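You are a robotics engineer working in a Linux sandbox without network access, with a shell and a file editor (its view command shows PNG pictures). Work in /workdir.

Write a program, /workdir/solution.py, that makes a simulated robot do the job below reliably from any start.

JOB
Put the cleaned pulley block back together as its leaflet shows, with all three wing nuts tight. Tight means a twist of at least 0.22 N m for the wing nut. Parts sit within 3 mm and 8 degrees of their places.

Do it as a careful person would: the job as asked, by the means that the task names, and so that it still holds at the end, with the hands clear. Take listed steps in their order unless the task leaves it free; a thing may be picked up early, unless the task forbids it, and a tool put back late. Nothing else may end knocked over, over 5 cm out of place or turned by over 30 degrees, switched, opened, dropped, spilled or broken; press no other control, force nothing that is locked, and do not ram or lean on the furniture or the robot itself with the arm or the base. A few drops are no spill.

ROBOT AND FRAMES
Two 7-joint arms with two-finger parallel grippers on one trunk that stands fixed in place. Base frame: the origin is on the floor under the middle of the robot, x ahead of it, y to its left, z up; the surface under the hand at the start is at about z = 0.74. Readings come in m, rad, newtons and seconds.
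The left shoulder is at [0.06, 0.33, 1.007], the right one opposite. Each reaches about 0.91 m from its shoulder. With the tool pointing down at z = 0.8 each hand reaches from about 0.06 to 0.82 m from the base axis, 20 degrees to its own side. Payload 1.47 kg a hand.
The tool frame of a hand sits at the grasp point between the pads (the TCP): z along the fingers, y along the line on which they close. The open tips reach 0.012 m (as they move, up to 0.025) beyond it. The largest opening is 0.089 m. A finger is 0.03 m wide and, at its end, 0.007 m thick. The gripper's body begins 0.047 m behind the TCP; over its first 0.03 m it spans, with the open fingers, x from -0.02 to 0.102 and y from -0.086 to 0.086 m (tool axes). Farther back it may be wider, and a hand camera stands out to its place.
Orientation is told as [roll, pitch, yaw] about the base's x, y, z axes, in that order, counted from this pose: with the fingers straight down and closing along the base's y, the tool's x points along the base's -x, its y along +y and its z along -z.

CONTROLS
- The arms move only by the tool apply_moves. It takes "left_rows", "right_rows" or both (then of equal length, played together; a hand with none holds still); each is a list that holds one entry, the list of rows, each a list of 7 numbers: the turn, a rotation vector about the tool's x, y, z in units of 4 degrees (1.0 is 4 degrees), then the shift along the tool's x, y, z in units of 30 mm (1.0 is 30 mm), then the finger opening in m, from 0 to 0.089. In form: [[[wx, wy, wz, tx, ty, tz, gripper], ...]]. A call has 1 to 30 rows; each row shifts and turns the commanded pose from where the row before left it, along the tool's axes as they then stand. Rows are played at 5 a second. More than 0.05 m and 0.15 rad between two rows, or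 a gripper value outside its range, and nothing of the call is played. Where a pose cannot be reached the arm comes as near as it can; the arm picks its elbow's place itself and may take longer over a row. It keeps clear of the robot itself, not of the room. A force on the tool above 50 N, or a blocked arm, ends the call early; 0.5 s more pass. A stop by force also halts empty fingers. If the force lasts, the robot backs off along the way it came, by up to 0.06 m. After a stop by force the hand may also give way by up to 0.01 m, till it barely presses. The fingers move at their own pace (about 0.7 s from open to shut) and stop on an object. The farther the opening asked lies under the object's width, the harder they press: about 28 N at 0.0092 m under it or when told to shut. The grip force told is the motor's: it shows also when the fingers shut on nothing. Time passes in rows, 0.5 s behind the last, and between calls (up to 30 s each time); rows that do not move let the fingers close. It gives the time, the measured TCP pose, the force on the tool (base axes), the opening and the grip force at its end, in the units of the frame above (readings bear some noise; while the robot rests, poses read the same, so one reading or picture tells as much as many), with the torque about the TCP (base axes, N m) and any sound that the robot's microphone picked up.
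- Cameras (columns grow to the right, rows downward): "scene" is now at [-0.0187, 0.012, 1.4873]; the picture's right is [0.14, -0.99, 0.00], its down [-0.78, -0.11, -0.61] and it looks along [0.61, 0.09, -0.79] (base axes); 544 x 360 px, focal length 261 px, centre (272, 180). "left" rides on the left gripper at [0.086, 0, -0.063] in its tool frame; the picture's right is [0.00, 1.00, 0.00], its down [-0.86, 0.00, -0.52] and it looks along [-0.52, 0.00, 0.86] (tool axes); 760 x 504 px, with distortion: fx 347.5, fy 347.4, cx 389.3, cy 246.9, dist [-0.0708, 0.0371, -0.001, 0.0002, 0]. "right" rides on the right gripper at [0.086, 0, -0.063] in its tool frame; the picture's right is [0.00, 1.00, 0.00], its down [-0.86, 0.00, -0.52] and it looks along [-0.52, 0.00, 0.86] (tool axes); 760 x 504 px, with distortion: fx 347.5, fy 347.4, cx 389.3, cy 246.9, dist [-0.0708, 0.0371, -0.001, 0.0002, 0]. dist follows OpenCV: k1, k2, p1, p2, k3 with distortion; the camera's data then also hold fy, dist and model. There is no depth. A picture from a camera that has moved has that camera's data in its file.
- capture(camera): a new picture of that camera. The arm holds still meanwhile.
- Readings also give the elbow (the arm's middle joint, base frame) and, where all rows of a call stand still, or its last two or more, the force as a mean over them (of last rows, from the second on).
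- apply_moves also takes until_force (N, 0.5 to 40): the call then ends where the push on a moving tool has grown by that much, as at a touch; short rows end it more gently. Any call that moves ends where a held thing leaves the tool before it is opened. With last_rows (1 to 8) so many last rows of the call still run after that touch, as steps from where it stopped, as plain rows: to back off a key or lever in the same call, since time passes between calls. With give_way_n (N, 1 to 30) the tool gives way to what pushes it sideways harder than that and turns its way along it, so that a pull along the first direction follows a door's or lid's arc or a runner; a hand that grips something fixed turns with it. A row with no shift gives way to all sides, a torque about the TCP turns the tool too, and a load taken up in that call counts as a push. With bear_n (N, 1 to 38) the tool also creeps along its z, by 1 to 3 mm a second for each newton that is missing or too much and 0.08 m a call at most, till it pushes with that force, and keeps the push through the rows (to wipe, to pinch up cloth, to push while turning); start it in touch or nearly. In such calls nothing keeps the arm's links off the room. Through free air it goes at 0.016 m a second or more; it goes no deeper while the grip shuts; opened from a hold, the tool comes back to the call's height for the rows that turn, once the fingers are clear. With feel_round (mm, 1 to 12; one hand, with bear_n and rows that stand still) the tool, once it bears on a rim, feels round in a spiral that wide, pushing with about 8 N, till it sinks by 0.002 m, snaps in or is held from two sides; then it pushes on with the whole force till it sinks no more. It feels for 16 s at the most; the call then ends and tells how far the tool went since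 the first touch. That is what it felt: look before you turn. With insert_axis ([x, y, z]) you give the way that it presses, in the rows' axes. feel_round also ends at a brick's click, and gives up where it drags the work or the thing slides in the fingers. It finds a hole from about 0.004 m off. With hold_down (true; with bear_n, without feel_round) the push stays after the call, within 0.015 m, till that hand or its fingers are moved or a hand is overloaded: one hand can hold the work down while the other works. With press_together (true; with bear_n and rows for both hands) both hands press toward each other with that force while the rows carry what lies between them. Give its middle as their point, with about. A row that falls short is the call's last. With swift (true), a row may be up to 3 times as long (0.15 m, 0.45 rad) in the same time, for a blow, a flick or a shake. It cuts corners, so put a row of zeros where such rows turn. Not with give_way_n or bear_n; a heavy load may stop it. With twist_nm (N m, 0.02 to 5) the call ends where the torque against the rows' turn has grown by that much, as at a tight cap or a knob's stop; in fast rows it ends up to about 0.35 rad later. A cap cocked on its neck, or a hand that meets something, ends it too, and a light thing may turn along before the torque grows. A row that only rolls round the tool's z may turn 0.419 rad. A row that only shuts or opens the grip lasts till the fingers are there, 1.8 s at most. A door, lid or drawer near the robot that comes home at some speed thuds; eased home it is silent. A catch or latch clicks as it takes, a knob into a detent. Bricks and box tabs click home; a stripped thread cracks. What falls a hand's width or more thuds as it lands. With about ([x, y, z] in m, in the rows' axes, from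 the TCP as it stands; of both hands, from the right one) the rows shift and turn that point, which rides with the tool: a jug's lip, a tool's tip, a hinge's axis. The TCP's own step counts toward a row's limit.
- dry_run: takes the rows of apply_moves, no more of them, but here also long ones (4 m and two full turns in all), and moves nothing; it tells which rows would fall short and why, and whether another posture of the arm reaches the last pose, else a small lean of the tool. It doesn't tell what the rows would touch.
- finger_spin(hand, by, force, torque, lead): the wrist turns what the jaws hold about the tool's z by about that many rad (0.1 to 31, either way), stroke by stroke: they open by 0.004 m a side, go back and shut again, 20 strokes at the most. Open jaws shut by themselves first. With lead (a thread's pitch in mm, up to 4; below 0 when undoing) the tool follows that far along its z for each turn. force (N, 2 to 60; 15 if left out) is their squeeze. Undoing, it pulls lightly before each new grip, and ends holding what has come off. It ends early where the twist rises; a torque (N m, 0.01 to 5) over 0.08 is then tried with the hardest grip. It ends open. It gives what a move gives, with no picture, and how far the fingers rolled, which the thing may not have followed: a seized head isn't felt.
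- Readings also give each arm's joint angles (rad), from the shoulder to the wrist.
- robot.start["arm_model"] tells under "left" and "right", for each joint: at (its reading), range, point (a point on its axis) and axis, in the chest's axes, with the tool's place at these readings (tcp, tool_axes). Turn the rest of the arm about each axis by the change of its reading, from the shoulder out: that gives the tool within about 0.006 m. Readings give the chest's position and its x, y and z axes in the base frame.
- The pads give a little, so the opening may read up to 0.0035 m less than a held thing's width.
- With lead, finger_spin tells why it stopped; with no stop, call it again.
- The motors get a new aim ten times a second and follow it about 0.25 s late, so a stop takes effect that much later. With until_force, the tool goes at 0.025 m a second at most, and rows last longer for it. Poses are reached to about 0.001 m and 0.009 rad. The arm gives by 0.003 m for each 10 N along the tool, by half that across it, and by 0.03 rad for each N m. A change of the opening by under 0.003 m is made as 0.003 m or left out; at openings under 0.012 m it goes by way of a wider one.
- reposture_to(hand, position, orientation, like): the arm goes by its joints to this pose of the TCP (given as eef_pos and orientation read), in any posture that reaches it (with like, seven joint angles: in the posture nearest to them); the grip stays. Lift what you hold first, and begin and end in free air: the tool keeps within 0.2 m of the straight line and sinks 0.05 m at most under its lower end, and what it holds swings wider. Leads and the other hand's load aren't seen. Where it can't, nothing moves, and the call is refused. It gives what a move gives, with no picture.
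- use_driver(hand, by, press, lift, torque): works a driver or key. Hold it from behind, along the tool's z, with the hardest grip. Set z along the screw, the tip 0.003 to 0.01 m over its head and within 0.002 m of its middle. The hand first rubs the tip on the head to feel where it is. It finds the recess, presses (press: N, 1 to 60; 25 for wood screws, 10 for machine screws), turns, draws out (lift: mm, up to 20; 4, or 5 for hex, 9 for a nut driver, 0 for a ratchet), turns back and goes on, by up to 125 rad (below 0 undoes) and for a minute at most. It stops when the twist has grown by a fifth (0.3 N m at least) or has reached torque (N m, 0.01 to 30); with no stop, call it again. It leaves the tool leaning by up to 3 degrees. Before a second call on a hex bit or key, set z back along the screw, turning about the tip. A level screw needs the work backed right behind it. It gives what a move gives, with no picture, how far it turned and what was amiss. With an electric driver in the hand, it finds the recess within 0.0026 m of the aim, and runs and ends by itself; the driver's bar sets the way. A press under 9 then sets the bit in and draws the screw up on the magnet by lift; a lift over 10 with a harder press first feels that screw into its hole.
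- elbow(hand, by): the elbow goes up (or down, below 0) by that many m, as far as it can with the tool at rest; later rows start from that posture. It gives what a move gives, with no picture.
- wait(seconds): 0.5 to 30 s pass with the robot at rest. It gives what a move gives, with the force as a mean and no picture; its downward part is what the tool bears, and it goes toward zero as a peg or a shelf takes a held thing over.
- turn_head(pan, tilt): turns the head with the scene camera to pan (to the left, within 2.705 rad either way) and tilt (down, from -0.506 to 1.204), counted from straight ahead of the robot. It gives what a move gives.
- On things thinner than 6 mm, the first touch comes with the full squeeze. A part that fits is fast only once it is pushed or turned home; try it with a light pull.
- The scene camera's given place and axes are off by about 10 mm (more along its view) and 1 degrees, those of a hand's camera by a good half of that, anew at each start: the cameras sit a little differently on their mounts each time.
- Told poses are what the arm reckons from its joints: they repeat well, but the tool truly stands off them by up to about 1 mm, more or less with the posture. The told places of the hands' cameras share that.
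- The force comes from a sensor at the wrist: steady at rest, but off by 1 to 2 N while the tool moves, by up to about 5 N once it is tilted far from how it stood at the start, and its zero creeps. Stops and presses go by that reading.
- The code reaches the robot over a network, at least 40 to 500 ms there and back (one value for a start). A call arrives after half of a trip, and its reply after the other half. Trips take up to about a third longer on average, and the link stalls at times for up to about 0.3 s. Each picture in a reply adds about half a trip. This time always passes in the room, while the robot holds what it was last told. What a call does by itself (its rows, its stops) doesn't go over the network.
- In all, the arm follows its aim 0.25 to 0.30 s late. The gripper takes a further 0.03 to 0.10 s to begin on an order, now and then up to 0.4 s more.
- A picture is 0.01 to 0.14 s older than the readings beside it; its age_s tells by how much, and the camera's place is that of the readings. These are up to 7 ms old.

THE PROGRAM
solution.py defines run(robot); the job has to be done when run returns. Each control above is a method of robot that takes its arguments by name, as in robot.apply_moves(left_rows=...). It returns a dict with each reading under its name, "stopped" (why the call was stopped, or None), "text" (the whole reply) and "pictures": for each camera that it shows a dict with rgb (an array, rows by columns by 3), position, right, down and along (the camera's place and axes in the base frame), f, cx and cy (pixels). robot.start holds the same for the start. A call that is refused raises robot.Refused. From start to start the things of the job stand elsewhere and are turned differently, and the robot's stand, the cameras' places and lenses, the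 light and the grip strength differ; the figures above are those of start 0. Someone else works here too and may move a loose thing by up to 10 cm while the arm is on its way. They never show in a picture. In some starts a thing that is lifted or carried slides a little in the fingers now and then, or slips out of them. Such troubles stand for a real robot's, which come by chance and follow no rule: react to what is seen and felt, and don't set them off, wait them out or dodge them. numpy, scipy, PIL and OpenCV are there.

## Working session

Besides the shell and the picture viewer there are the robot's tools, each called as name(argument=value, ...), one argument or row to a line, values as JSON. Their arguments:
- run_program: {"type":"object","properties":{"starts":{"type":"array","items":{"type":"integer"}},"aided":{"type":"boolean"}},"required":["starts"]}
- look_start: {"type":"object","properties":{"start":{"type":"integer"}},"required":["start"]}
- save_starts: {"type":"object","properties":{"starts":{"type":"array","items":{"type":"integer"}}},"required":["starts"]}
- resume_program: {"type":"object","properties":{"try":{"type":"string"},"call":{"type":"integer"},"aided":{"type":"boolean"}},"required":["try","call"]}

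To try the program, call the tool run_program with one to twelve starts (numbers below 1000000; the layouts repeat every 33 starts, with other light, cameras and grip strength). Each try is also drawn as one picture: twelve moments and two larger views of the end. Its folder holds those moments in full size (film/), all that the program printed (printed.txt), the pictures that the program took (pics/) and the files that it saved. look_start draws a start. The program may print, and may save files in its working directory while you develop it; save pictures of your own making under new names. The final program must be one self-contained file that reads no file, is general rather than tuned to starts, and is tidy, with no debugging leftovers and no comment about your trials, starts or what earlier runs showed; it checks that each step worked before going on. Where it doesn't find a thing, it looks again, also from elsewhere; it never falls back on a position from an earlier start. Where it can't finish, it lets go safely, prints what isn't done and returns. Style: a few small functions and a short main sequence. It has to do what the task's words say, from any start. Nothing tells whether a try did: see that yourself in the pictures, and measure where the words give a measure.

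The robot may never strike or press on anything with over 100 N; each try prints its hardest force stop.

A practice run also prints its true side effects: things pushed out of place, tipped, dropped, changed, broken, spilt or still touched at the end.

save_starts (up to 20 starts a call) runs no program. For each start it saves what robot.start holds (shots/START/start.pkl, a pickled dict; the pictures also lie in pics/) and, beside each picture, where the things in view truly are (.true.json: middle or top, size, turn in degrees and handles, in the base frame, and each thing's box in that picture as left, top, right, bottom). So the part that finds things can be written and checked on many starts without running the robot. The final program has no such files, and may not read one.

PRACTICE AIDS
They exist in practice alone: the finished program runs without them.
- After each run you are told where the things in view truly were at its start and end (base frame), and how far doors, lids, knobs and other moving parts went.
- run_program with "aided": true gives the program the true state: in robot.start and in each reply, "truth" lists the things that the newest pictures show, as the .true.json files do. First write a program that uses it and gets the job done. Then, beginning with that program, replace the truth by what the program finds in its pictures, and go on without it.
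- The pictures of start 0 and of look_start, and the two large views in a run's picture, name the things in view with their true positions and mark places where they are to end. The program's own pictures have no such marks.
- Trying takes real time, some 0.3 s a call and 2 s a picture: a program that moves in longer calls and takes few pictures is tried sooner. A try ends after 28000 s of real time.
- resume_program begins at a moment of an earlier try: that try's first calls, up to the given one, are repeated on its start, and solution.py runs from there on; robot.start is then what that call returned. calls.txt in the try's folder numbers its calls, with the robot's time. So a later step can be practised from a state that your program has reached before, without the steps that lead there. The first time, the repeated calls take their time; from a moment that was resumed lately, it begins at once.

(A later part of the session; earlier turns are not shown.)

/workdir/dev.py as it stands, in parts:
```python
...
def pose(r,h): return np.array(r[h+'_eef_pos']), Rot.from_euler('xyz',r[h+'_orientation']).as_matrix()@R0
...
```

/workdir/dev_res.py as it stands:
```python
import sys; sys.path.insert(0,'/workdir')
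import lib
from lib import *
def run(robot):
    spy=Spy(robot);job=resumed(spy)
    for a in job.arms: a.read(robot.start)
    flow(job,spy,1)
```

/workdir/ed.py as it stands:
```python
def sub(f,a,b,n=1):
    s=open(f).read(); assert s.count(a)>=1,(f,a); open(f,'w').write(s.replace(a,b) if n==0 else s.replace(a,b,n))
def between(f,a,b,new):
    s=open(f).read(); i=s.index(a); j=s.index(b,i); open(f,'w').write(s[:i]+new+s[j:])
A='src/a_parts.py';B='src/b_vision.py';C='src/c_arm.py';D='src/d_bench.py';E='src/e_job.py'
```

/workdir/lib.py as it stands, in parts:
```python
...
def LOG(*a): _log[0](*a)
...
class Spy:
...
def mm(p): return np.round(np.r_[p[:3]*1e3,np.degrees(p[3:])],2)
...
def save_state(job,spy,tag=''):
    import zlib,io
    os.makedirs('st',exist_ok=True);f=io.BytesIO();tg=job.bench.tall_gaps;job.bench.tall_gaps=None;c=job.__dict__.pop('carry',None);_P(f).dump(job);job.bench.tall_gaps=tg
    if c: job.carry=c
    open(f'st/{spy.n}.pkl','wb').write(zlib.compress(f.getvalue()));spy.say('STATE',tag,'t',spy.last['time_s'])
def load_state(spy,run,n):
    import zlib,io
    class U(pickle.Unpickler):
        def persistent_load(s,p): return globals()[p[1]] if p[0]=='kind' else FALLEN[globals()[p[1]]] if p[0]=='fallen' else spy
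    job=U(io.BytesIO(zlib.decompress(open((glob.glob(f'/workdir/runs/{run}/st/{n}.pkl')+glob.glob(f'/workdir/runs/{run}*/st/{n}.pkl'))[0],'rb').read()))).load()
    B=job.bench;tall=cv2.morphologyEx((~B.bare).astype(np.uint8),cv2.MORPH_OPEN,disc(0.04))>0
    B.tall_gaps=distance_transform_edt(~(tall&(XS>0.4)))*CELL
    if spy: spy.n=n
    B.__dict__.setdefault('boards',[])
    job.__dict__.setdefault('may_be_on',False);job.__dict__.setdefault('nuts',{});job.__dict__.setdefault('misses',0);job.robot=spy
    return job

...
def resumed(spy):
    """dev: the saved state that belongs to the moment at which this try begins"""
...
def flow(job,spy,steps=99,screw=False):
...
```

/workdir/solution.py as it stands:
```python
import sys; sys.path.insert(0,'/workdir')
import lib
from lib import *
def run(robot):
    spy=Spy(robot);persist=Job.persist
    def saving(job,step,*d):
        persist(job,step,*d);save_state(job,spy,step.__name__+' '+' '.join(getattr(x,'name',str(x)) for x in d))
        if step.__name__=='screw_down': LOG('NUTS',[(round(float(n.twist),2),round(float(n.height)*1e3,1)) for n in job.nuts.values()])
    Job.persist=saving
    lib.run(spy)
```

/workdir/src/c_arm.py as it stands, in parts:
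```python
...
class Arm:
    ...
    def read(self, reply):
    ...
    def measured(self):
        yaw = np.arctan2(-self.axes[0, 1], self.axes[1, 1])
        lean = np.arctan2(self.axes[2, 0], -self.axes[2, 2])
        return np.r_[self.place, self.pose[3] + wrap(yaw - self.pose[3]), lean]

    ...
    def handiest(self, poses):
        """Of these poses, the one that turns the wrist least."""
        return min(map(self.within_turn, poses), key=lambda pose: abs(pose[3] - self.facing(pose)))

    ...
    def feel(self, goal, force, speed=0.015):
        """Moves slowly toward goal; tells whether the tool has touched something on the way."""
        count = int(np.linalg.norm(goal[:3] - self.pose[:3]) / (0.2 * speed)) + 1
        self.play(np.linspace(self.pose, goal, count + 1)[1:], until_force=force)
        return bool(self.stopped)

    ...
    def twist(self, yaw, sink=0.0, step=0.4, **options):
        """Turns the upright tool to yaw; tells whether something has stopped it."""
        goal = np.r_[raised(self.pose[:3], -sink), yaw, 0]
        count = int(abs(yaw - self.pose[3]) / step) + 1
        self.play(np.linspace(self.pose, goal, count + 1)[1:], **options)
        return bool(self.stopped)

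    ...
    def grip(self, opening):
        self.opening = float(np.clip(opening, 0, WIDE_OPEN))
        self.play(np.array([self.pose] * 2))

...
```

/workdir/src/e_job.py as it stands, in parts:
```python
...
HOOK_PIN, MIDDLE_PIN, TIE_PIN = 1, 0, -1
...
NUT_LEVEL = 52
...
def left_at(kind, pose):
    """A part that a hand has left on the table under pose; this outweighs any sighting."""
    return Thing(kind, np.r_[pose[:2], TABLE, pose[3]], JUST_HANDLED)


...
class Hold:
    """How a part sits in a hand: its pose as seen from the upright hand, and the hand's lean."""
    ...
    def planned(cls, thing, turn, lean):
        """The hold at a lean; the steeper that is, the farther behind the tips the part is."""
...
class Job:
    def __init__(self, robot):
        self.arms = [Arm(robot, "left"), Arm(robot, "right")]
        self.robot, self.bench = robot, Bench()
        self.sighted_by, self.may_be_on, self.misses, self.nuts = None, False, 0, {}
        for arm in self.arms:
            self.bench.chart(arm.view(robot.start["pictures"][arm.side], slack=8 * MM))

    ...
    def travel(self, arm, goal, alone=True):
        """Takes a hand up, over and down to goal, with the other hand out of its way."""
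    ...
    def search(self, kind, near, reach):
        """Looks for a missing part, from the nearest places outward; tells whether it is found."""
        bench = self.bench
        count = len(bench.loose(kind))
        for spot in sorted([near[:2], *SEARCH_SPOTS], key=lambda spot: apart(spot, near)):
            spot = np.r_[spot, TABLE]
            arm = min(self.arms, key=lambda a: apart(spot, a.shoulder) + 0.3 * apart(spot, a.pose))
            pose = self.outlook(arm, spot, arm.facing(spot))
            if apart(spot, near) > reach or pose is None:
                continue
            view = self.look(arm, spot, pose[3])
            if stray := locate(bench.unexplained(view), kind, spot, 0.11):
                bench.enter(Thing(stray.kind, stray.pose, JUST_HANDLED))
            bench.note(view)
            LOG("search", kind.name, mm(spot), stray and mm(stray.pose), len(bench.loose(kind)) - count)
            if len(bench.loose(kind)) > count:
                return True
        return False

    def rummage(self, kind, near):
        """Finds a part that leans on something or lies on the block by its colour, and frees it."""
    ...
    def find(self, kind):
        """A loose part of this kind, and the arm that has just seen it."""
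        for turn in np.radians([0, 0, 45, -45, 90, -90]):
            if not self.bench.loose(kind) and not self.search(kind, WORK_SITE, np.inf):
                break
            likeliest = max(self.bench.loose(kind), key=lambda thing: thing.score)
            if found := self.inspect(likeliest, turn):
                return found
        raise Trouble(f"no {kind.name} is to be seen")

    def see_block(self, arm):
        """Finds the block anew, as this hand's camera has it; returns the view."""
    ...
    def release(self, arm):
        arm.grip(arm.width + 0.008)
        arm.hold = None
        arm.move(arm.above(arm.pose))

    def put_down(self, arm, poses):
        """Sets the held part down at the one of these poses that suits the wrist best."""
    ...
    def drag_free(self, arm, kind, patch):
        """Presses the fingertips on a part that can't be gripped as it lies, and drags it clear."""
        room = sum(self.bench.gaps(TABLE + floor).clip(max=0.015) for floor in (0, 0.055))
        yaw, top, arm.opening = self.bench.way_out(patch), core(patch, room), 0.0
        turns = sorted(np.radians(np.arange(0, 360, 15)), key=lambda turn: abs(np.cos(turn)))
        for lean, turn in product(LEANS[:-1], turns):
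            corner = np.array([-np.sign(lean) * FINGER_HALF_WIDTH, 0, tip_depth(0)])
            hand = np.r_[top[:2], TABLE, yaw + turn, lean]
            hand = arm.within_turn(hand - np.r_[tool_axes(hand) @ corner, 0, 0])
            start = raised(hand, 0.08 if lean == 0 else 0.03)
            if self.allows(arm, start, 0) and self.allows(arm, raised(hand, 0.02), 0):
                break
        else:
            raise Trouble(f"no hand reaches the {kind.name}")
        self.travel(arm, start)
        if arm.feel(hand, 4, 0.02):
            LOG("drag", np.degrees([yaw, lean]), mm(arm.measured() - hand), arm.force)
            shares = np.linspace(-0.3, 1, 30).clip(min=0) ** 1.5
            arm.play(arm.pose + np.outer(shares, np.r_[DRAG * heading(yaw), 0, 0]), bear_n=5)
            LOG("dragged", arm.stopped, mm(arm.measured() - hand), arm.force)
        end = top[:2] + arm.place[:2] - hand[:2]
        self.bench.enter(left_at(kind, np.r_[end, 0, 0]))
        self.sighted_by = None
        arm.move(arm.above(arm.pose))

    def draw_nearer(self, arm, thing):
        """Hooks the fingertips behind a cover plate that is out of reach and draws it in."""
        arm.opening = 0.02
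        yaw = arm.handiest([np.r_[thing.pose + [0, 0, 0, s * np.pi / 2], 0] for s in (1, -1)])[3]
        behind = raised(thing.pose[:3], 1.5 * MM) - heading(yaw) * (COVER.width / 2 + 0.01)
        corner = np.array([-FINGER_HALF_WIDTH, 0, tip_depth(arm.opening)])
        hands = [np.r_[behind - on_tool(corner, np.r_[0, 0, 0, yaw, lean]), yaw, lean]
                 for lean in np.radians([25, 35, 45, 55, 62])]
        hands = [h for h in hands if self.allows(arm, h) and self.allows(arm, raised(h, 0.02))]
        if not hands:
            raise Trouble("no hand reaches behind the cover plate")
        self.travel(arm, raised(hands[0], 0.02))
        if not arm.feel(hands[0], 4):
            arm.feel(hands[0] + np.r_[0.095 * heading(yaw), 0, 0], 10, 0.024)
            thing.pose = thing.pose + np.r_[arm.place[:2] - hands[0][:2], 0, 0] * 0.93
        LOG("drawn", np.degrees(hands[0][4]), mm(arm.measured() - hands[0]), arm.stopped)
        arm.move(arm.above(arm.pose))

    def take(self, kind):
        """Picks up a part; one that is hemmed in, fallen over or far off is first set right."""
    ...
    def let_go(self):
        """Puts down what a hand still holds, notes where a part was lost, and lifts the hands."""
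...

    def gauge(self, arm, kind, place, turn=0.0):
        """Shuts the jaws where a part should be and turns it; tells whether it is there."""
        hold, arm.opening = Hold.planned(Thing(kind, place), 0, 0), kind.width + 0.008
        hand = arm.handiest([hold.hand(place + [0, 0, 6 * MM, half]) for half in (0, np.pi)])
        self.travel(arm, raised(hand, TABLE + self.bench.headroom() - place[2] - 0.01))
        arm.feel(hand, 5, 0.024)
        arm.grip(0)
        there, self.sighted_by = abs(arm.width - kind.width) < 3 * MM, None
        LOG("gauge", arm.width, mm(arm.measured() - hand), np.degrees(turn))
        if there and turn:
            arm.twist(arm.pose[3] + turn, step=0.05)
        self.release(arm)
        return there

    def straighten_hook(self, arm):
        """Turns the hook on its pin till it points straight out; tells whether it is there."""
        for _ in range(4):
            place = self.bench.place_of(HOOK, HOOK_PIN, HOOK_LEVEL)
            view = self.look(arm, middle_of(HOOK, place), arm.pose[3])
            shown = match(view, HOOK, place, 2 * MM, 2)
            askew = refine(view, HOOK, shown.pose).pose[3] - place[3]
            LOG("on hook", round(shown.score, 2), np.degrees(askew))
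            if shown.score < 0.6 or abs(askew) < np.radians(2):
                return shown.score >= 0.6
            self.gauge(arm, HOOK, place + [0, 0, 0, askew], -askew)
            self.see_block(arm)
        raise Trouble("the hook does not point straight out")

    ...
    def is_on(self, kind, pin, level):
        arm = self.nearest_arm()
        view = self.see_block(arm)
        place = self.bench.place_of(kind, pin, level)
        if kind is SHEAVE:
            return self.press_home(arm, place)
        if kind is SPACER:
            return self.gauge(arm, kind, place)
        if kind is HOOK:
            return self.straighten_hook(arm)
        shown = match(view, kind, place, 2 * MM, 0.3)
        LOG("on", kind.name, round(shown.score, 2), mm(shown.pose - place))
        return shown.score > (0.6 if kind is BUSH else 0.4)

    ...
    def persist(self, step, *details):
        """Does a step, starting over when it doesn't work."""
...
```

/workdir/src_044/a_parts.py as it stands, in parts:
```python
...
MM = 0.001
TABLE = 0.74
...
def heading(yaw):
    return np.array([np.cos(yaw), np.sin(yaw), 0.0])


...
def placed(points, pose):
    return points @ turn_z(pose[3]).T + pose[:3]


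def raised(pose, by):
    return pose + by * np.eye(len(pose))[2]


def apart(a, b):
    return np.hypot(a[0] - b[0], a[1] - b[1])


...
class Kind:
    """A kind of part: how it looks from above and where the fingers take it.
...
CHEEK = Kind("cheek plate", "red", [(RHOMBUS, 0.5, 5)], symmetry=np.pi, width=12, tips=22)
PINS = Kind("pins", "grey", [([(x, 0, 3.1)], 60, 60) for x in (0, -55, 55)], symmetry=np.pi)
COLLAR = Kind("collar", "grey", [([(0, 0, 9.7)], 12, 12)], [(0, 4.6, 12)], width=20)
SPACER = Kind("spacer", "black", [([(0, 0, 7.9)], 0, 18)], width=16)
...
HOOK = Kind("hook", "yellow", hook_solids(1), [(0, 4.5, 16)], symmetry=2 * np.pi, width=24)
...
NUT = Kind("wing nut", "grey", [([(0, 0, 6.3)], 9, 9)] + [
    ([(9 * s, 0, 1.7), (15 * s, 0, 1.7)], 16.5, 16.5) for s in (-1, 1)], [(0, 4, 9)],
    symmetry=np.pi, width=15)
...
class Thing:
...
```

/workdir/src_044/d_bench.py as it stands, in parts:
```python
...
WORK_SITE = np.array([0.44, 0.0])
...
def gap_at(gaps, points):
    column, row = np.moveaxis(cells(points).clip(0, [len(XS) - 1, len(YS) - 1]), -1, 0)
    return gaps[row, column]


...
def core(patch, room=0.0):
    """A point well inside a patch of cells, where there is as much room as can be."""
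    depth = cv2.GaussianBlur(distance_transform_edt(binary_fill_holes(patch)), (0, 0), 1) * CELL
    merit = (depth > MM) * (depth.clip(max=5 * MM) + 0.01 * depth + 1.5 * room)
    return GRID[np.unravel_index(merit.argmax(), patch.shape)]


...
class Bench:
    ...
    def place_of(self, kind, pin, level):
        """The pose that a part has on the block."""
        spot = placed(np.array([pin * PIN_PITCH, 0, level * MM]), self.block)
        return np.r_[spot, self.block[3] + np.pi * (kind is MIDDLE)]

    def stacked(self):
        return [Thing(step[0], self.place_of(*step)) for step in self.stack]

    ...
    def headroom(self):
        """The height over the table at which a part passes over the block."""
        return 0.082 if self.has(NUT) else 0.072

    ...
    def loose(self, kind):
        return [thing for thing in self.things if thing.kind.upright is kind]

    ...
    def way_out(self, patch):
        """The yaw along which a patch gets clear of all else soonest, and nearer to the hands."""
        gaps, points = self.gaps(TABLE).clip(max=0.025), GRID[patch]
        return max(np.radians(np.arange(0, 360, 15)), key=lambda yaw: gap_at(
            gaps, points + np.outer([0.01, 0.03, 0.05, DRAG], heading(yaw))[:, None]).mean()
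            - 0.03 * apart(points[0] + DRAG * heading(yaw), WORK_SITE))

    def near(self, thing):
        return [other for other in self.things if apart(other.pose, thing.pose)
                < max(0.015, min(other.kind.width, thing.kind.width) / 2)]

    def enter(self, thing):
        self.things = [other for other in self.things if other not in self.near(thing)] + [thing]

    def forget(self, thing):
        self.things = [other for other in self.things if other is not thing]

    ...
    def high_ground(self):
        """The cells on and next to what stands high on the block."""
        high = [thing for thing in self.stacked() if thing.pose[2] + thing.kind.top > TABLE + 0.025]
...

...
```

View /workdir/v/a.png

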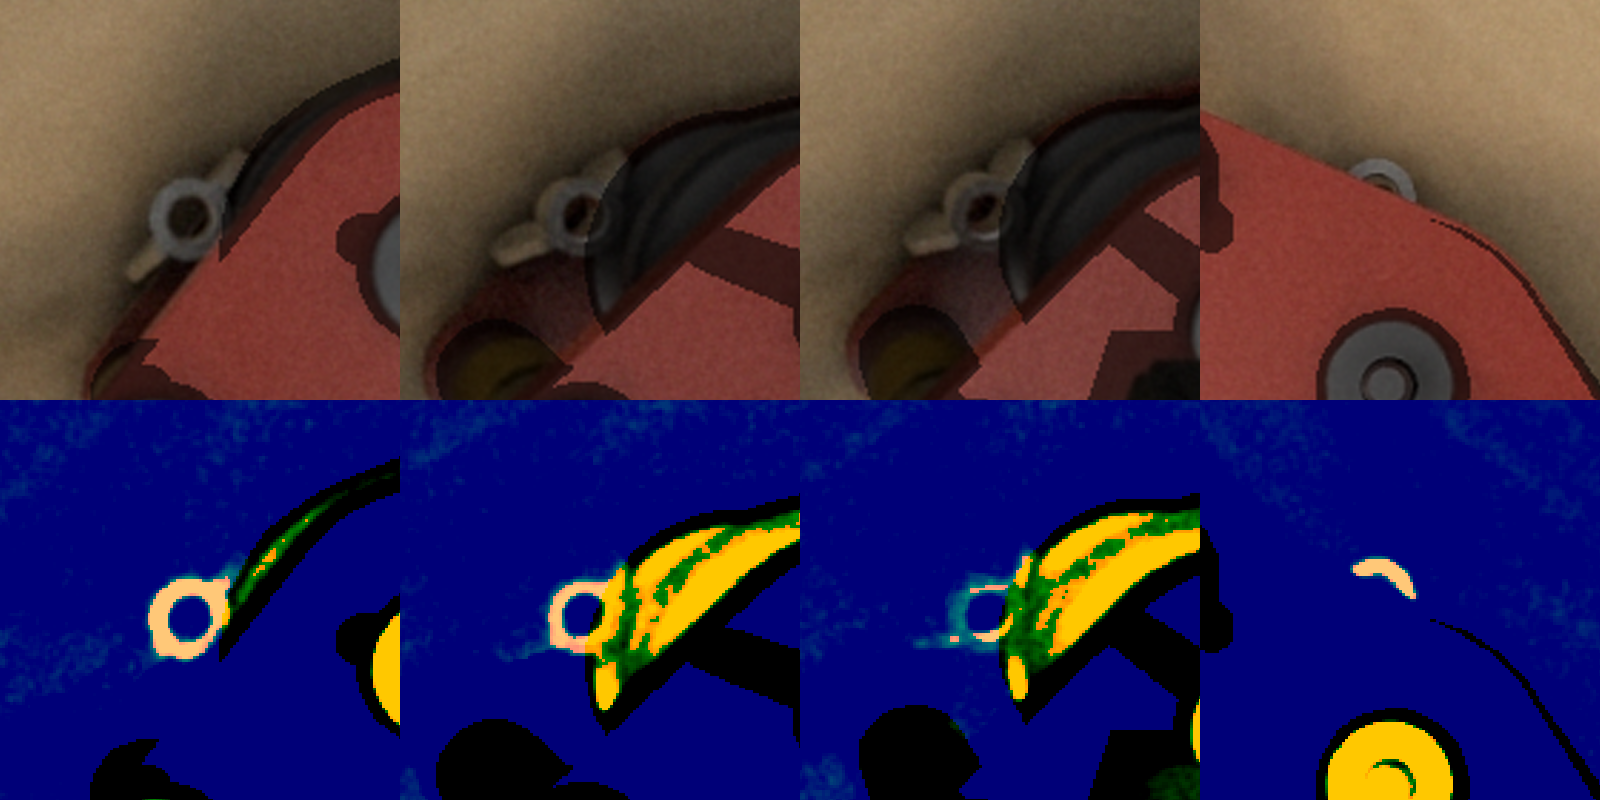

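```bash
cd /workdir && python - <<'E'
from ed import *
sub(A,'''PINS = Kind("pins", "grey", [([(x, 0, 3.1)], 60, 60) for x in (0, -55, 55)], symmetry=np.pi)
''','''PINS = Kind("pins", "grey", [([(x, 0, 3.1)], 60, 60) for x in (0, -55, 55)], symmetry=np.pi,
            width=7.5)
''')
sub(E,'''        self.sighted_by, self.may_be_on, self.misses, self.nuts = None, False, 0, {}
''','''        self.sighted_by, self.may_be_on, self.misses = None, False, 0
        self.nuts, self.dragged_from = {}, []
''')
sub(E,'''        bench = self.bench
        for spot in [near[:3]] + [thing.pose[:3] for thing in bench.stacked()[:1]]:
''','''        bench = self.bench
        flanks = [placed(np.array([0, y, 0]), bench.block) for y in (0.04, -0.04) if bench.stack]
        for spot in [near[:3], *self.dragged_from, *flanks]:
''')
sub(E,'''            if not self.bench.loose(kind) and not self.search(kind, WORK_SITE, np.inf):
                break
''','''            if not self.bench.loose(kind) and not self.search(kind, WORK_SITE, np.inf):
                self.rummage(kind, np.r_[WORK_SITE, TABLE])
            if not self.bench.loose(kind):
                break
''')
sub(E,'''        yaw, top, arm.opening = self.bench.way_out(patch), core(patch, room), 0.0
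''','''        yaw, top = self.bench.way_out(patch), core(patch, room)
        unmoved = any(apart(top, spot) < 0.012 for spot in self.dragged_from)
        if unmoved and gap_at(self.bench.high_ground(), top):
            return self.slide_block_off(arm, left_at(kind, np.r_[top, 0]))
        self.dragged_from, arm.opening = [top], 0.0
''')
sub(E,'''    def draw_nearer(self''','''    def slide_block_off(self, arm, thing):
        """Slides the block, by its middle pin or the nut on it, away from a part under its edge."""
        bench, nut = self.bench, self.nuts.get(MIDDLE_PIN)
        bench.enter(thing)
        self.dragged_from = []
        self.see_block(arm)
        across = heading(bench.block[3] + np.pi / 2)
        shift = -np.copysign(0.045, across @ (thing.pose - bench.block)[:3]) * across
        place = bench.place_of(PINS, MIDDLE_PIN, NUT_LEVEL - 6) + [0, 0, 0, nut.wings if nut else 0]
        if self.shut_on(arm, NUT if nut else PINS, place):
            arm.feel(arm.pose + np.r_[shift, 0, 0], 20, 0.024)
            bench.block = np.r_[arm.place[:2], bench.block[2:]]
        LOG("slid block", mm(shift), arm.stopped, arm.force, mm(bench.block))
        self.release(arm)

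    def draw_nearer(self''')
between(E,'''    def gauge(self''','''    def straighten_hook''','''    def shut_on(self, arm, kind, place):
        """Shuts the jaws where a part of the block should be; tells whether it is there."""
        hold, arm.opening = Hold.planned(Thing(kind, place), 0, 0), kind.width + 0.008
        hand = arm.handiest([hold.hand(place + [0, 0, 6 * MM, half]) for half in (0, np.pi)])
        self.travel(arm, raised(hand, TABLE + self.bench.headroom() - place[2] - 0.01))
        arm.feel(hand, 5, 0.024)
        arm.grip(0)
        self.sighted_by = None
        LOG("gauge", arm.width, mm(arm.measured() - hand))
        return abs(arm.width - kind.width) < 3 * MM

''')
sub(E,'''            self.gauge(arm, HOOK, place + [0, 0, 0, askew], -askew)
''','''            if self.shut_on(arm, HOOK, place + [0, 0, 0, askew]):
                arm.twist(arm.pose[3] - askew, step=0.05)
            self.release(arm)
''')
sub(E,'''            return self.gauge(arm, kind, place)
''','''            there = self.shut_on(arm, kind, place)
            self.release(arm)
            return there
''')
sub('lib.py',"job.__dict__.setdefault('misses',0);","job.__dict__.setdefault('misses',0);job.__dict__.setdefault('dragged_from',[]);")
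E
grep -n "gauge\|PINS" src/*.py | cut -c1-160; cp dev_res.py solution.py
```

```text
src/a_parts.py:120:PINS = Kind("pins", "grey", [([(x, 0, 3.1)], 60, 60) for x in (0, -55, 55)], symmetry=np.pi,
src/b_vision.py:84:    cell = np.clip(kind.radius / 40, 0.6 * MM, 2 * MM) if kind is not PINS else 0.5 * MM
src/b_vision.py:185:        pinned = match(view, PINS, sized_plate(view, thing.pose).pose, 6 * MM, 0.1).score > 0.5
src/d_bench.py:179:        if self.stack and any(apart(point, self.place_of(PINS, pin, 0)) < 0.055
src/e_job.py:249:        mark, level = (CHEEK, COVER_LEVEL * MM) if bench.has(COVER) else (PINS, 0)
src/e_job.py:257:            pins = refine(view, PINS, raised(seen.pose, -level), 2, (2.5, 2))
src/e_job.py:399:        place = bench.place_of(PINS, MIDDLE_PIN, NUT_LEVEL - 6) + [0, 0, 0, nut.wings if nut else 0]
src/e_job.py:400:        if self.shut_on(arm, NUT if nut else PINS, place):
src/e_job.py:468:        bench.block, bench.stack = site, [(CHEEK, MIDDLE_PIN, 0), (PINS, MIDDLE_PIN, 0)]
src/e_job.py:524:        LOG("gauge", arm.width, mm(arm.measured() - hand))
```

resume_program(
  try="047_start11",
  call=350,
)

```text
start 11: the program ran to its end; ended at 966 s after 37 calls; force stops 0; side effects: none; picture: runs/048_start11/film.png
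truly, at the start (base frame, m): red pinned cheek plate middle [0.621, 0.411, 0.77], turned -85.0 degrees; grooved sheave middle [0.707, 0.537, 0.748], turned 68.0 degrees; brass bush middle [0.754, 0.374, 0.749], turned -109.0 degrees; tall black spacer middle [0.617, 0.532, 0.749], turned 105.0 degrees; short silver collar middle [0.649, 0.106, 0.746], turned 60.0 degrees; grooved sheave middle [0.498, 0.475, 0.748], turned -66.0 degrees; brass bush middle [0.697, 0.401, 0.749], turned -155.0 degrees; tall black spacer middle [0.649, 0.184, 0.749], turned -98.0 degrees; short silver collar middle [0.569, 0.104, 0.746], turned -63.0 degrees; yellow hook middle [0.461, 0.371, 0.748], turned -155.0 degrees; grey middle plate middle [0.641, -0.117, 0.756], turned -76.0 degrees; red cover plate middle [0.725, -0.082, 0.756], turned -76.0 degrees; wide washer middle [0.739, 0.243, 0.756], turned -107.0 degrees; wide washer middle [0.707, 0.138, 0.756], turned -107.0 degrees; wing nut middle [0.542, -0.01, 0.749], turned -123.0 degrees; wing nut middle [0.498, 0.142, 0.749], turned 146.0 degrees
truly, at the end (base frame, m): red pinned cheek plate middle [0.441, -0.003, 0.77], turned 91.0 degrees; grooved sheave middle [0.441, -0.003, 0.753], turned -37.0 degrees; grooved sheave middle [0.441, -0.003, 0.775], turned -171.0 degrees; yellow hook middle [0.441, 0.085, 0.764], turned -89.0 degrees; grey middle plate middle [0.441, -0.035, 0.765], turned -90.0 degrees; red cover plate middle [0.441, -0.004, 0.788], turned -89.0 degrees; wide washer middle [0.442, -0.059, 0.791], turned 166.0 degrees; wide washer middle [0.441, -0.003, 0.792], turned -179.0 degrees; wide washer middle [0.44, 0.052, 0.792], turned -180.0 degrees; wing nut middle [0.44, 0.052, 0.808], turned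 136.0 degrees; wing nut middle [0.498, 0.142, 0.749], turned 146.0 degrees; wing nut middle [0.591, 0.189, 0.749], turned -135.0 degrees; rusty size fourteen socket middle [0.565, -0.4, 0.753], turned -90.0 degrees; rusty size twenty-four socket middle [0.565, -0.335, 0.758], turned -90.0 degrees; rusty size twenty-two socket middle [0.63, -0.4, 0.756], turned -90.0 degrees; rusty size seventeen socket middle [0.565, -0.27, 0.754], turned -90.0 degrees
done 17
```

```bash
cd /workdir && cat > solution.py <<'E'
import sys; sys.path.insert(0,'/workdir')
import lib
from lib import *
def run(robot):
    spy=Spy(robot);job=resumed(spy)
    for a in job.arms: a.read(robot.start)
    if MIDDLE_PIN not in job.nuts:
        job.bench.things=[left_at(NUT,np.array([0.48,0.027,0,0]))]+job.bench.things
    flow(job,spy,1)
E
```

```text
(no output)
```

resume_program(
  try="047_start11",
  call=605,
)

```text
start 11: the program crashed; ended at 1515 s after 0 calls; force stops 1, the hardest at 50 N; side effects: none; picture: runs/049_start11/film.png
truly, at the start (base frame, m): red pinned cheek plate middle [0.621, 0.411, 0.77], turned -85.0 degrees; grooved sheave middle [0.707, 0.537, 0.748], turned 68.0 degrees; brass bush middle [0.754, 0.374, 0.749], turned -109.0 degrees; tall black spacer middle [0.617, 0.532, 0.749], turned 105.0 degrees; short silver collar middle [0.649, 0.106, 0.746], turned 60.0 degrees; grooved sheave middle [0.498, 0.475, 0.748], turned -66.0 degrees; brass bush middle [0.697, 0.401, 0.749], turned -155.0 degrees; tall black spacer middle [0.649, 0.184, 0.749], turned -98.0 degrees; short silver collar middle [0.569, 0.104, 0.746], turned -63.0 degrees; yellow hook middle [0.461, 0.371, 0.748], turned -155.0 degrees; grey middle plate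 middle [0.641, -0.117, 0.756], turned -76.0 degrees; red cover plate middle [0.725, -0.082, 0.756], turned -76.0 degrees; wide washer middle [0.739, 0.243, 0.756], turned -107.0 degrees; wide washer middle [0.707, 0.138, 0.756], turned -107.0 degrees; wing nut middle [0.542, -0.01, 0.749], turned -123.0 degrees; wing nut middle [0.498, 0.142, 0.749], turned 146.0 degrees
truly, at the end (base frame, m): red pinned cheek plate middle [0.418, 0.033, 0.77], turned 79.0 degrees; yellow hook middle [0.436, 0.119, 0.765], turned -101.0 degrees; grey middle plate middle [0.412, 0.001, 0.765], turned -102.0 degrees; red cover plate middle [0.418, 0.032, 0.787], turned -101.0 degrees; wide washer middle [0.407, -0.022, 0.791], turned 154.0 degrees; wide washer middle [0.418, 0.033, 0.791], turned 154.0 degrees; wide washer middle [0.429, 0.087, 0.791], turned 168.0 degrees; wing nut middle [0.602, -0.376, 0.747], turned -8.0 degrees; wing nut middle [0.429, 0.087, 0.801], turned 7.0 degrees; batten rest middle [0.682, -0.094, 0.747], turned -76.0 degrees; rusty size seventeen socket middle [0.565, -0.27, 0.754], turned -90.0 degrees; rusty size twenty-two socket middle [0.63, -0.4, 0.756], turned -90.0 degrees; rusty size twelve socket middle [0.63, -0.335, 0.752], turned -90.0 degrees; long grey tube middle [0.71, -0.42, 0.762], turned -90.0 degrees; rusty size fourteen socket middle [0.565, -0.4, 0.753], turned -90.0 degrees; rusty size twenty-four socket middle [0.565, -0.335, 0.758], turned -90.0 degrees
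Traceback (most recent call last):
  File "solution.py", line 5, in run
    spy=Spy(robot);job=resumed(spy)
                       ~~~~~~~^^^^^
  File "/workdir/lib.py", line 128, in resumed
    raise Exception('no state')
Exception: no state
```

resume_program(
  try="047_start11",
  call=534,
)

```text
start 11: the program crashed; ended at 1360 s after 0 calls; force stops 0; side effects: none; picture: runs/050_start11/film.png
truly, at the start (base frame, m): red pinned cheek plate middle [0.621, 0.411, 0.77], turned -85.0 degrees; grooved sheave middle [0.707, 0.537, 0.748], turned 68.0 degrees; brass bush middle [0.754, 0.374, 0.749], turned -109.0 degrees; tall black spacer middle [0.617, 0.532, 0.749], turned 105.0 degrees; short silver collar middle [0.649, 0.106, 0.746], turned 60.0 degrees; grooved sheave middle [0.498, 0.475, 0.748], turned -66.0 degrees; brass bush middle [0.697, 0.401, 0.749], turned -155.0 degrees; tall black spacer middle [0.649, 0.184, 0.749], turned -98.0 degrees; short silver collar middle [0.569, 0.104, 0.746], turned -63.0 degrees; yellow hook middle [0.461, 0.371, 0.748], turned -155.0 degrees; grey middle plate middle [0.641, -0.117, 0.756], turned -76.0 degrees; red cover plate middle [0.725, -0.082, 0.756], turned -76.0 degrees; wide washer middle [0.739, 0.243, 0.756], turned -107.0 degrees; wide washer middle [0.707, 0.138, 0.756], turned -107.0 degrees; wing nut middle [0.542, -0.01, 0.749], turned -123.0 degrees; wing nut middle [0.498, 0.142, 0.749], turned 146.0 degrees
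truly, at the end (base frame, m): red pinned cheek plate middle [0.441, -0.004, 0.77], turned 88.0 degrees; yellow hook middle [0.444, 0.085, 0.765], turned -91.0 degrees; grey middle plate middle [0.44, -0.035, 0.765], turned -92.0 degrees; red cover plate middle [0.441, -0.004, 0.787], turned -92.0 degrees; wide washer middle [0.439, -0.059, 0.791], turned 164.0 degrees; wide washer middle [0.441, -0.004, 0.791], turned 179.0 degrees; wide washer middle [0.443, 0.052, 0.791], turned 177.0 degrees; wing nut middle [0.622, -0.36, 0.746], turned -1.0 degrees; wing nut middle [0.443, 0.051, 0.801], turned 4.0 degrees; wing nut middle [0.591, 0.189, 0.749], turned -135.0 degrees; rusty size twenty-two socket middle [0.63, -0.4, 0.756], turned -90.0 degrees; rusty size twelve socket middle [0.631, -0.331, 0.752], turned -91.0 degrees; long grey tube middle [0.71, -0.42, 0.762], turned -90.0 degrees; rusty size fourteen socket middle [0.565, -0.4, 0.753], turned -90.0 degrees; rusty size twenty-four socket middle [0.565, -0.335, 0.758], turned -90.0 degrees; short black collar middle [0.71, -0.355, 0.747], turned -90.0 degrees
Traceback (most recent call last):
  File "solution.py", line 5, in run
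    spy=Spy(robot);job=resumed(spy)
                       ~~~~~~~^^^^^
  File "/workdir/lib.py", line 128, in resumed
    raise Exception('no state')
Exception: no state
```

```bash
cd /workdir && for r in 049 050; do ./lg $r | grep -v -e locate -e "search.*None 0" | cut -c1-150; echo; done
```

```text
(no output)
```

```bash
cd /workdir && cat > solution.py <<'E'
import sys; sys.path.insert(0,'/workdir')
import lib
from lib import *
def hem(job,spy,side,along,turn):
    B=job.bench
    while True:
        try:
            job.let_go();arm=job.take(NUT)
            spot=np.r_[placed(np.array([along,side*0.058,0]),B.block),B.block[3]+turn]
            job.put_down(arm,[spot,spot+[0,0,0,np.pi]]);break
        except Trouble as t: LOG('setup',t)
    nut=B.things[-1]
    fake=left_at(NUT,np.r_[placed(np.array([0,-side*0.3,0]),B.block),0])
    job.slide_block_off(arm,fake);B.forget(fake)
    nut.pose[:3]+=side*0.012*heading(B.block[3]+np.pi/2)
    LOG('HEMMED',mm(nut.pose))
def run(robot):
    spy=Spy(robot);job=resumed(spy)
    for a in job.arms: a.read(robot.start)
    for pin,side,along,turn in ((HOOK_PIN,-1,0.03,0),(MIDDLE_PIN,1,-0.03,np.pi/2),(TIE_PIN,1,0.03,0.3)):
        hem(job,spy,side,along,turn)
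        job.persist(job.start_nut,pin);job.persist(job.screw_down,pin);save_state(job,spy,'tight')
    flow(job,spy,0,True)
E
```

```text
(no output)
```

resume_program(
  try="047_start11",
  call=350,
)

```text
start 11: the program ran to its end; ended at 2188 s after 522 calls; force stops 0; side effects: none; picture: runs/051_start11/film.png
truly, at the start (base frame, m): red pinned cheek plate middle [0.621, 0.411, 0.77], turned -85.0 degrees; grooved sheave middle [0.707, 0.537, 0.748], turned 68.0 degrees; brass bush middle [0.754, 0.374, 0.749], turned -109.0 degrees; tall black spacer middle [0.617, 0.532, 0.749], turned 105.0 degrees; short silver collar middle [0.649, 0.106, 0.746], turned 60.0 degrees; grooved sheave middle [0.498, 0.475, 0.748], turned -66.0 degrees; brass bush middle [0.697, 0.401, 0.749], turned -155.0 degrees; tall black spacer middle [0.649, 0.184, 0.749], turned -98.0 degrees; short silver collar middle [0.569, 0.104, 0.746], turned -63.0 degrees; yellow hook middle [0.461, 0.371, 0.748], turned -155.0 degrees; grey middle plate middle [0.641, -0.117, 0.756], turned -76.0 degrees; red cover plate middle [0.725, -0.082, 0.756], turned -76.0 degrees; wide washer middle [0.739, 0.243, 0.756], turned -107.0 degrees; wide washer middle [0.707, 0.138, 0.756], turned -107.0 degrees; wing nut middle [0.542, -0.01, 0.749], turned -123.0 degrees; wing nut middle [0.498, 0.142, 0.749], turned 146.0 degrees
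truly, at the end (base frame, m): red pinned cheek plate middle [0.41, 0.011, 0.77], turned 10.0 degrees; yellow hook middle [0.497, 0.026, 0.765], turned -169.0 degrees; grey middle plate middle [0.379, 0.005, 0.765], turned -170.0 degrees; red cover plate middle [0.41, 0.011, 0.787], turned -170.0 degrees; wide washer middle [0.356, 0.001, 0.791], turned 86.0 degrees; wide washer middle [0.41, 0.011, 0.791], turned 101.0 degrees; wide washer middle [0.465, 0.021, 0.791], turned 99.0 degrees; wing nut middle [0.464, 0.021, 0.801], turned -95.0 degrees; wing nut middle [0.41, 0.011, 0.801], turned 171.0 degrees; wing nut middle [0.356, 0.001, 0.801], turned -77.0 degrees; rusty size fourteen socket middle [0.565, -0.4, 0.753], turned -90.0 degrees; rusty size twenty-four socket middle [0.565, -0.335, 0.758], turned -90.0 degrees; rusty size twenty-two socket middle [0.63, -0.4, 0.756], turned -90.0 degrees; rusty size seventeen socket middle [0.565, -0.27, 0.754], turned -90.0 degrees; white rack base middle [0.62, -0.55, 0.792], turned -90.0 degrees; rusty size twelve socket middle [0.63, -0.335, 0.752], turned -90.0 degrees
[(np.float64(0.43), 0.0), (np.float64(0.48), 0.0), (np.float64(0.43), 0.0)]
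done 19
```

```bash
cd /workdir && ./lg 051 | grep -v -e locate -e "search.*None 0" -e twist -e stroke -e "] block" | cut -c1-150
```

```text
[350] resumed /workdir/runs/047_start11/log.txt 350
[357] hover wing nut False right 0.0 180.0 0.92 [ 0.    0.    0.   -3.09]
[359] gripped 0.0153 [-0.08 -0.37 -0.26  0.12  0.  ]
[361] put down wing nut True [498.85  28.1  739.7   90.96]
[368] gauge 0.0075 [ 0.17  0.4   0.19 -0.06 -0.17]
[369] slid block [45.    0.62 -0.  ] None [-2.8 -0.7  0.7] [484.85  -2.35 740.    90.8 ]
[371] HEMMED [510.85  28.27 740.    90.96]
[378] drag [45.  0.] [ 0.75  0.67 18.18 -0.01  0.29] [ 0.  -0.1  0.7]
[379] dragged None [53.35 51.17  0.48 -0.01  0.29] [-3.6 -2.5  6.2]
[387] search wing nut [571.35  85.17 740.  ] [ 532.26   38.81  740.   -125.71] 1
[391] hover wing nut True left 0.0 29.999999999999996 0.67 [-3.6  -2.4   0.    3.11]
[393] gripped 0.0275 [ 0.94 -0.25  1.    0.15  0.06]
[395] put down wing nut True [ 389.99   39.44  739.6  -185.65]
[401] hover wing nut True left 0.0 0.0 0.56 [-3.6   0.    0.    3.11]
[403] gripped 0.0333 [ 0.38 -0.14  0.51  0.11  0.17]
[406] put down wing nut True [569.6   53.16 751.25 144.96]
[413] hover wing nut False left 0.0 180.0 0.86 [0. 0. 0. 0.]
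[415] gripped 0.0153 [-0.2   0.17 -0.54 -0.13  0.11]
[418] seat wing nut 4.5 True [-0.1  -0.08  7.1  -0.19  0.  ] [-0.4 -0.8  0.1]
[419] started None [480.56  51.37 824.96  56.44   0.  ] [-1.7  0.2  3.9] [0.11 0.05 0.02]
[481] STATE tight t 1189.0
[485] drag [135.   0.] [ 0.26 -0.03 10.67 -0.1   0.  ] [-0.8 -0.7  0. ]
[486] dragged None [-51.04  51.47  10.07  -0.1    0.17] [ 1.1 -2.2  4.9]
[496] search wing nut [446.96 195.47 740.  ] [459.89 232.63 740.    82.21] 1
[503] hover wing nut False left 0.0 0.0 0.88 [ 0.  -1.2  0.   0. ]
[505] gripped 0.0153 [-0.6   0.06  0.03 -0.09 -0.4 ]
[507] put down wing nut True [430.05 -34.44 740.4  181.1 ]
[514] gauge 0.0075 [-0.41 -0.36 -0.33  0.16 -0.17]
[515] slid block [-44.99  -0.74   0.  ] None [ 3.5 -0.2  0. ] [443.16  -4.05 740.    90.94]
[517] HEMMED [418.05 -34.64 740.   181.1 ]
[525] drag [135.   0.] [-0.14 -0.05 17.37 -0.1   0.  ] [0.2 0.4 0.5]
[526] dragged None [-52.94  52.95  -0.63   0.01   0.  ] [ 2.4 -2.2  4.9]
[535] search wing nut [343.06  18.95 740.  ] [390.85 -20.66 740.   -47.2 ] 1
[543] hover wing nut True right 14.999999999999998 315.0 0.75 [ 1.8  -1.2   0.   -3.11]
[544] touch [-0.22  0.57 -0.41  0.01  0.01]
[546] gripped 0.0272 [-0.22  0.77  1.69  0.01  0.01]
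[548] put down wing nut True [ 539.65  -47.26  739.8  -187.77]
[557] hover wing nut True right 0.0 0.0 0.61 [-3.6   0.    0.   -3.11]
[559] gripped 0.0333 [ 1.59  1.03 -0.3   0.32  0.23]
[562] put down wing nut True [509.34 -96.62 749.91  34.69]
[569] hover wing nut False right 0.0 180.0 0.89 [ 0.  -0.6  0.   0. ]
[571] gripped 0.0153 [-0.2   0.22 -0.24 -0.03  0.  ]
[574] seat wing nut 4.5 True [-0.68  0.11  7.2   0.23  0.11] [0.9 0.3 0.1]
[575] started None [ 443.24   -2.77  825.46 -229.77    0.  ] [-0.8 -0.8  3.5] [-0.08  0.14  0.01]
[634] STATE tight t 1586.7
[644] hover wing nut False left 0.0 180.0 0.88 [-0.6  0.   0.   0. ]
[646] gripped 0.0153 [-0.29 -0.16 -0.27  0.09  0.  ]
[648] put down wing nut True [398.75  46.43 739.5  -91.63]
[655] gauge 0.0153 [-0.36 -0.42  0.33  0.01  0.  ]
[656] slid block [-42.62  14.43   0.  ] None [ 2.5 -2.7  0.2] [403.26  14.55 740.    71.3 ]
[658] HEMMED [387.38  50.28 740.   -91.63]
[664] drag [135.   0.] [-0.64  0.86 17.34  0.01 -0.11] [-0.5 -0.8  1. ]
[665] dragged None [-51.14  51.36  -0.36  -0.22  -0.  ] [ 1.1 -3.4  5.7]
[679] search wing nut [320.  40. 740.] [384.85  53.77 740.    79.03] 1
[683] drag [135.   0.] [ 0.17  0.16 17.86 -0.1   0.23] [-0.6 -0.4  1. ]
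[684] dragged None [-50.43  50.86   0.16  -0.1    0.11] [ 1.2 -3.6  5.1]
[697] search wing nut [333.57 114.86 740.  ] [369.91  64.53 740.   -48.55] 1
[701] hover wing nut True left 0.0 165.0 0.17 [ 1.8   3.6   0.   -3.11]
[702] touch [ 0.29 -0.44 -0.91 -0.03  0.11]
[704] gripped 0.0326 [ 0.69 -0.34  0.59 -0.03 -0.23]
[705] TROUBLE the left arm has not got where it was sent
[711] hover wing nut True left 0.0 119.99999999999999 0.31 [ 0.   -0.6   0.   -3.11]
[712] touch [ 0.12  0.17 -0.81  0.16  0.06]
[714] gripped 0.0173 [-0.48  0.27  1.09  0.16 -0.11]
[716] put down wing nut True [520.44  48.67 740.2  -91.82]
[722] hover wing nut True left 0.0 0.0 0.49 [-0.6  -3.6   0.   -3.11]
[724] gripped 0.0333 [ 0.62 -0.39  0.7   0.18 -0.  ]
[728] put down wing nut True [510.14  39.29 750.92 145.3 ]
[735] hover wing nut False left 0.0 180.0 0.87 [0. 0. 0. 0.]
[737] gripped 0.0153 [-0.85  0.1  -0.34  0.06 -0.  ]
[740] seat wing nut 4.5 True [ 0.05 -0.24  7.2  -0.2  -0.11] [-1.2 -0.4  0.3]
[741] started None [386.79 -36.65 825.06  41.42  -0.17] [0.  0.8 4.1] [0.17 0.   0.01]
[798] STATE tight t 2013.2
[810] STATE tight t 2039.5
[823] STATE tight t 2070.2
[834] STATE tight t 2096.1
```

```bash
cd /workdir && cat > solution.py <<'E'
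import sys; sys.path.insert(0,'/workdir')
import lib
from lib import *
def hem(job,spy,kind,side,along,turn):
    B=job.bench
    while True:
        try:
            job.let_go();arm=job.take(kind)
            spot=np.r_[placed(np.array([along,side*0.058,0]),B.block),B.block[3]+turn]
            job.put_down(arm,[spot,spot+[0,0,0,np.pi]]);break
        except Trouble as t: LOG('setup',t)
    nut=B.things[-1]
    fake=left_at(NUT,np.r_[placed(np.array([0,-side*0.3,0]),B.block),0])
    job.slide_block_off(arm,fake);B.forget(fake)
    nut.pose[:3]+=side*0.012*heading(B.block[3]+np.pi/2)
    LOG('HEMMED',mm(nut.pose))
def run(robot):
    spy=Spy(robot);job=resumed(spy)
    for a in job.arms: a.read(robot.start)
    hem(job,spy,NUT if job.bench.has(COVER) else COLLAR,-1,0.015 if job.bench.has(COVER) else -0.03,0)
    feel=Arm.feel
    def missing(arm,goal,force,speed=0.015):
        if arm.opening==0 and not arm.hold and force==4: LOG('DRAG MISSES');return False
        return feel(arm,goal,force,speed)
    Arm.feel=missing
    flow(job,spy,1)
E
```

```text
(no output)
```

resume_program(
  try="047_start11",
  call=350,
)

```text
start 11: the program ran to its end; ended at 2469 s after 632 calls; force stops 0; side effects: none; picture: runs/052_start11/film.png
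truly, at the start (base frame, m): red pinned cheek plate middle [0.621, 0.411, 0.77], turned -85.0 degrees; grooved sheave middle [0.707, 0.537, 0.748], turned 68.0 degrees; brass bush middle [0.754, 0.374, 0.749], turned -109.0 degrees; tall black spacer middle [0.617, 0.532, 0.749], turned 105.0 degrees; short silver collar middle [0.649, 0.106, 0.746], turned 60.0 degrees; grooved sheave middle [0.498, 0.475, 0.748], turned -66.0 degrees; brass bush middle [0.697, 0.401, 0.749], turned -155.0 degrees; tall black spacer middle [0.649, 0.184, 0.749], turned -98.0 degrees; short silver collar middle [0.569, 0.104, 0.746], turned -63.0 degrees; yellow hook middle [0.461, 0.371, 0.748], turned -155.0 degrees; grey middle plate middle [0.641, -0.117, 0.756], turned -76.0 degrees; red cover plate middle [0.725, -0.082, 0.756], turned -76.0 degrees; wide washer middle [0.739, 0.243, 0.756], turned -107.0 degrees; wide washer middle [0.707, 0.138, 0.756], turned -107.0 degrees; wing nut middle [0.542, -0.01, 0.749], turned -123.0 degrees; wing nut middle [0.498, 0.142, 0.749], turned 146.0 degrees
truly, at the end (base frame, m): red pinned cheek plate middle [0.482, -0.004, 0.77], turned 98.0 degrees; grooved sheave middle [0.482, -0.004, 0.775], turned -163.0 degrees; yellow hook middle [0.471, 0.083, 0.764], turned -82.0 degrees; grey middle plate middle [0.486, -0.036, 0.765], turned -83.0 degrees; red cover plate middle [0.482, -0.004, 0.788], turned -82.0 degrees; wide washer middle [0.489, -0.059, 0.791], turned 173.0 degrees; wide washer middle [0.482, -0.004, 0.792], turned -172.0 degrees; wide washer middle [0.474, 0.051, 0.792], turned -173.0 degrees; wing nut middle [0.513, 0.017, 0.749], turned -80.0 degrees; wing nut middle [0.498, 0.142, 0.749], turned 146.0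 degrees; wing nut middle [0.591, 0.189, 0.749], turned -135.0 degrees; rusty size fourteen socket middle [0.565, -0.4, 0.753], turned -90.0 degrees; rusty size twenty-four socket middle [0.565, -0.335, 0.758], turned -90.0 degrees; rusty size twenty-two socket middle [0.63, -0.4, 0.756], turned -90.0 degrees; rusty size seventeen socket middle [0.565, -0.27, 0.754], turned -90.0 degrees; white rack base middle [0.62, -0.55, 0.792], turned -90.0 degrees
FAILED can't get an upright hold of the wing nut 16
```

resume_program(
  try="047_start11",
  call=187,
)

```text
start 11: the program ran to its end; ended at 5934 s after 2389 calls; force stops 0; side effects: none; picture: runs/053_start11/film.png
truly, at the start (base frame, m): red pinned cheek plate middle [0.621, 0.411, 0.77], turned -85.0 degrees; grooved sheave middle [0.707, 0.537, 0.748], turned 68.0 degrees; brass bush middle [0.754, 0.374, 0.749], turned -109.0 degrees; tall black spacer middle [0.617, 0.532, 0.749], turned 105.0 degrees; short silver collar middle [0.649, 0.106, 0.746], turned 60.0 degrees; grooved sheave middle [0.498, 0.475, 0.748], turned -66.0 degrees; brass bush middle [0.697, 0.401, 0.749], turned -155.0 degrees; tall black spacer middle [0.649, 0.184, 0.749], turned -98.0 degrees; short silver collar middle [0.569, 0.104, 0.746], turned -63.0 degrees; yellow hook middle [0.461, 0.371, 0.748], turned -155.0 degrees; grey middle plate middle [0.641, -0.117, 0.756], turned -76.0 degrees; red cover plate middle [0.725, -0.082, 0.756], turned -76.0 degrees; wide washer middle [0.739, 0.243, 0.756], turned -107.0 degrees; wide washer middle [0.707, 0.138, 0.756], turned -107.0 degrees; wing nut middle [0.542, -0.01, 0.749], turned -123.0 degrees; wing nut middle [0.498, 0.142, 0.749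], turned 146.0 degrees
truly, at the end (base frame, m): red pinned cheek plate middle [0.485, -0.003, 0.77], turned 104.0 degrees; grooved sheave middle [0.498, 0.475, 0.748], turned -66.0 degrees; yellow hook middle [0.465, 0.083, 0.764], turned -76.0 degrees; grey middle plate middle [0.492, -0.034, 0.765], turned -77.0 degrees; red cover plate middle [0.725, -0.082, 0.756], turned -76.0 degrees; rusty size fourteen socket middle [0.565, -0.4, 0.753], turned -90.0 degrees; rusty size twenty-four socket middle [0.565, -0.335, 0.758], turned -90.0 degrees; rusty size twenty-two socket middle [0.63, -0.4, 0.756], turned -90.0 degrees; rusty size seventeen socket middle [0.565, -0.27, 0.754], turned -90.0 degrees; white rack base middle [0.62, -0.55, 0.792], turned -90.0 degrees; rusty size twelve socket middle [0.63, -0.335, 0.752], turned -90.0 degrees; rusty size nineteen socket middle [0.63, -0.27, 0.755], turned -90.0 degrees; long grey tube middle [0.71, -0.42, 0.762], turned -90.0 degrees; short black collar middle [0.71, -0.355, 0.747], turned -90.0 degrees; orange lifting handle middle [0.74, -0.5, 0.757], turned -90.0 degrees
FAILED can't get an upright hold of the collar 8
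```

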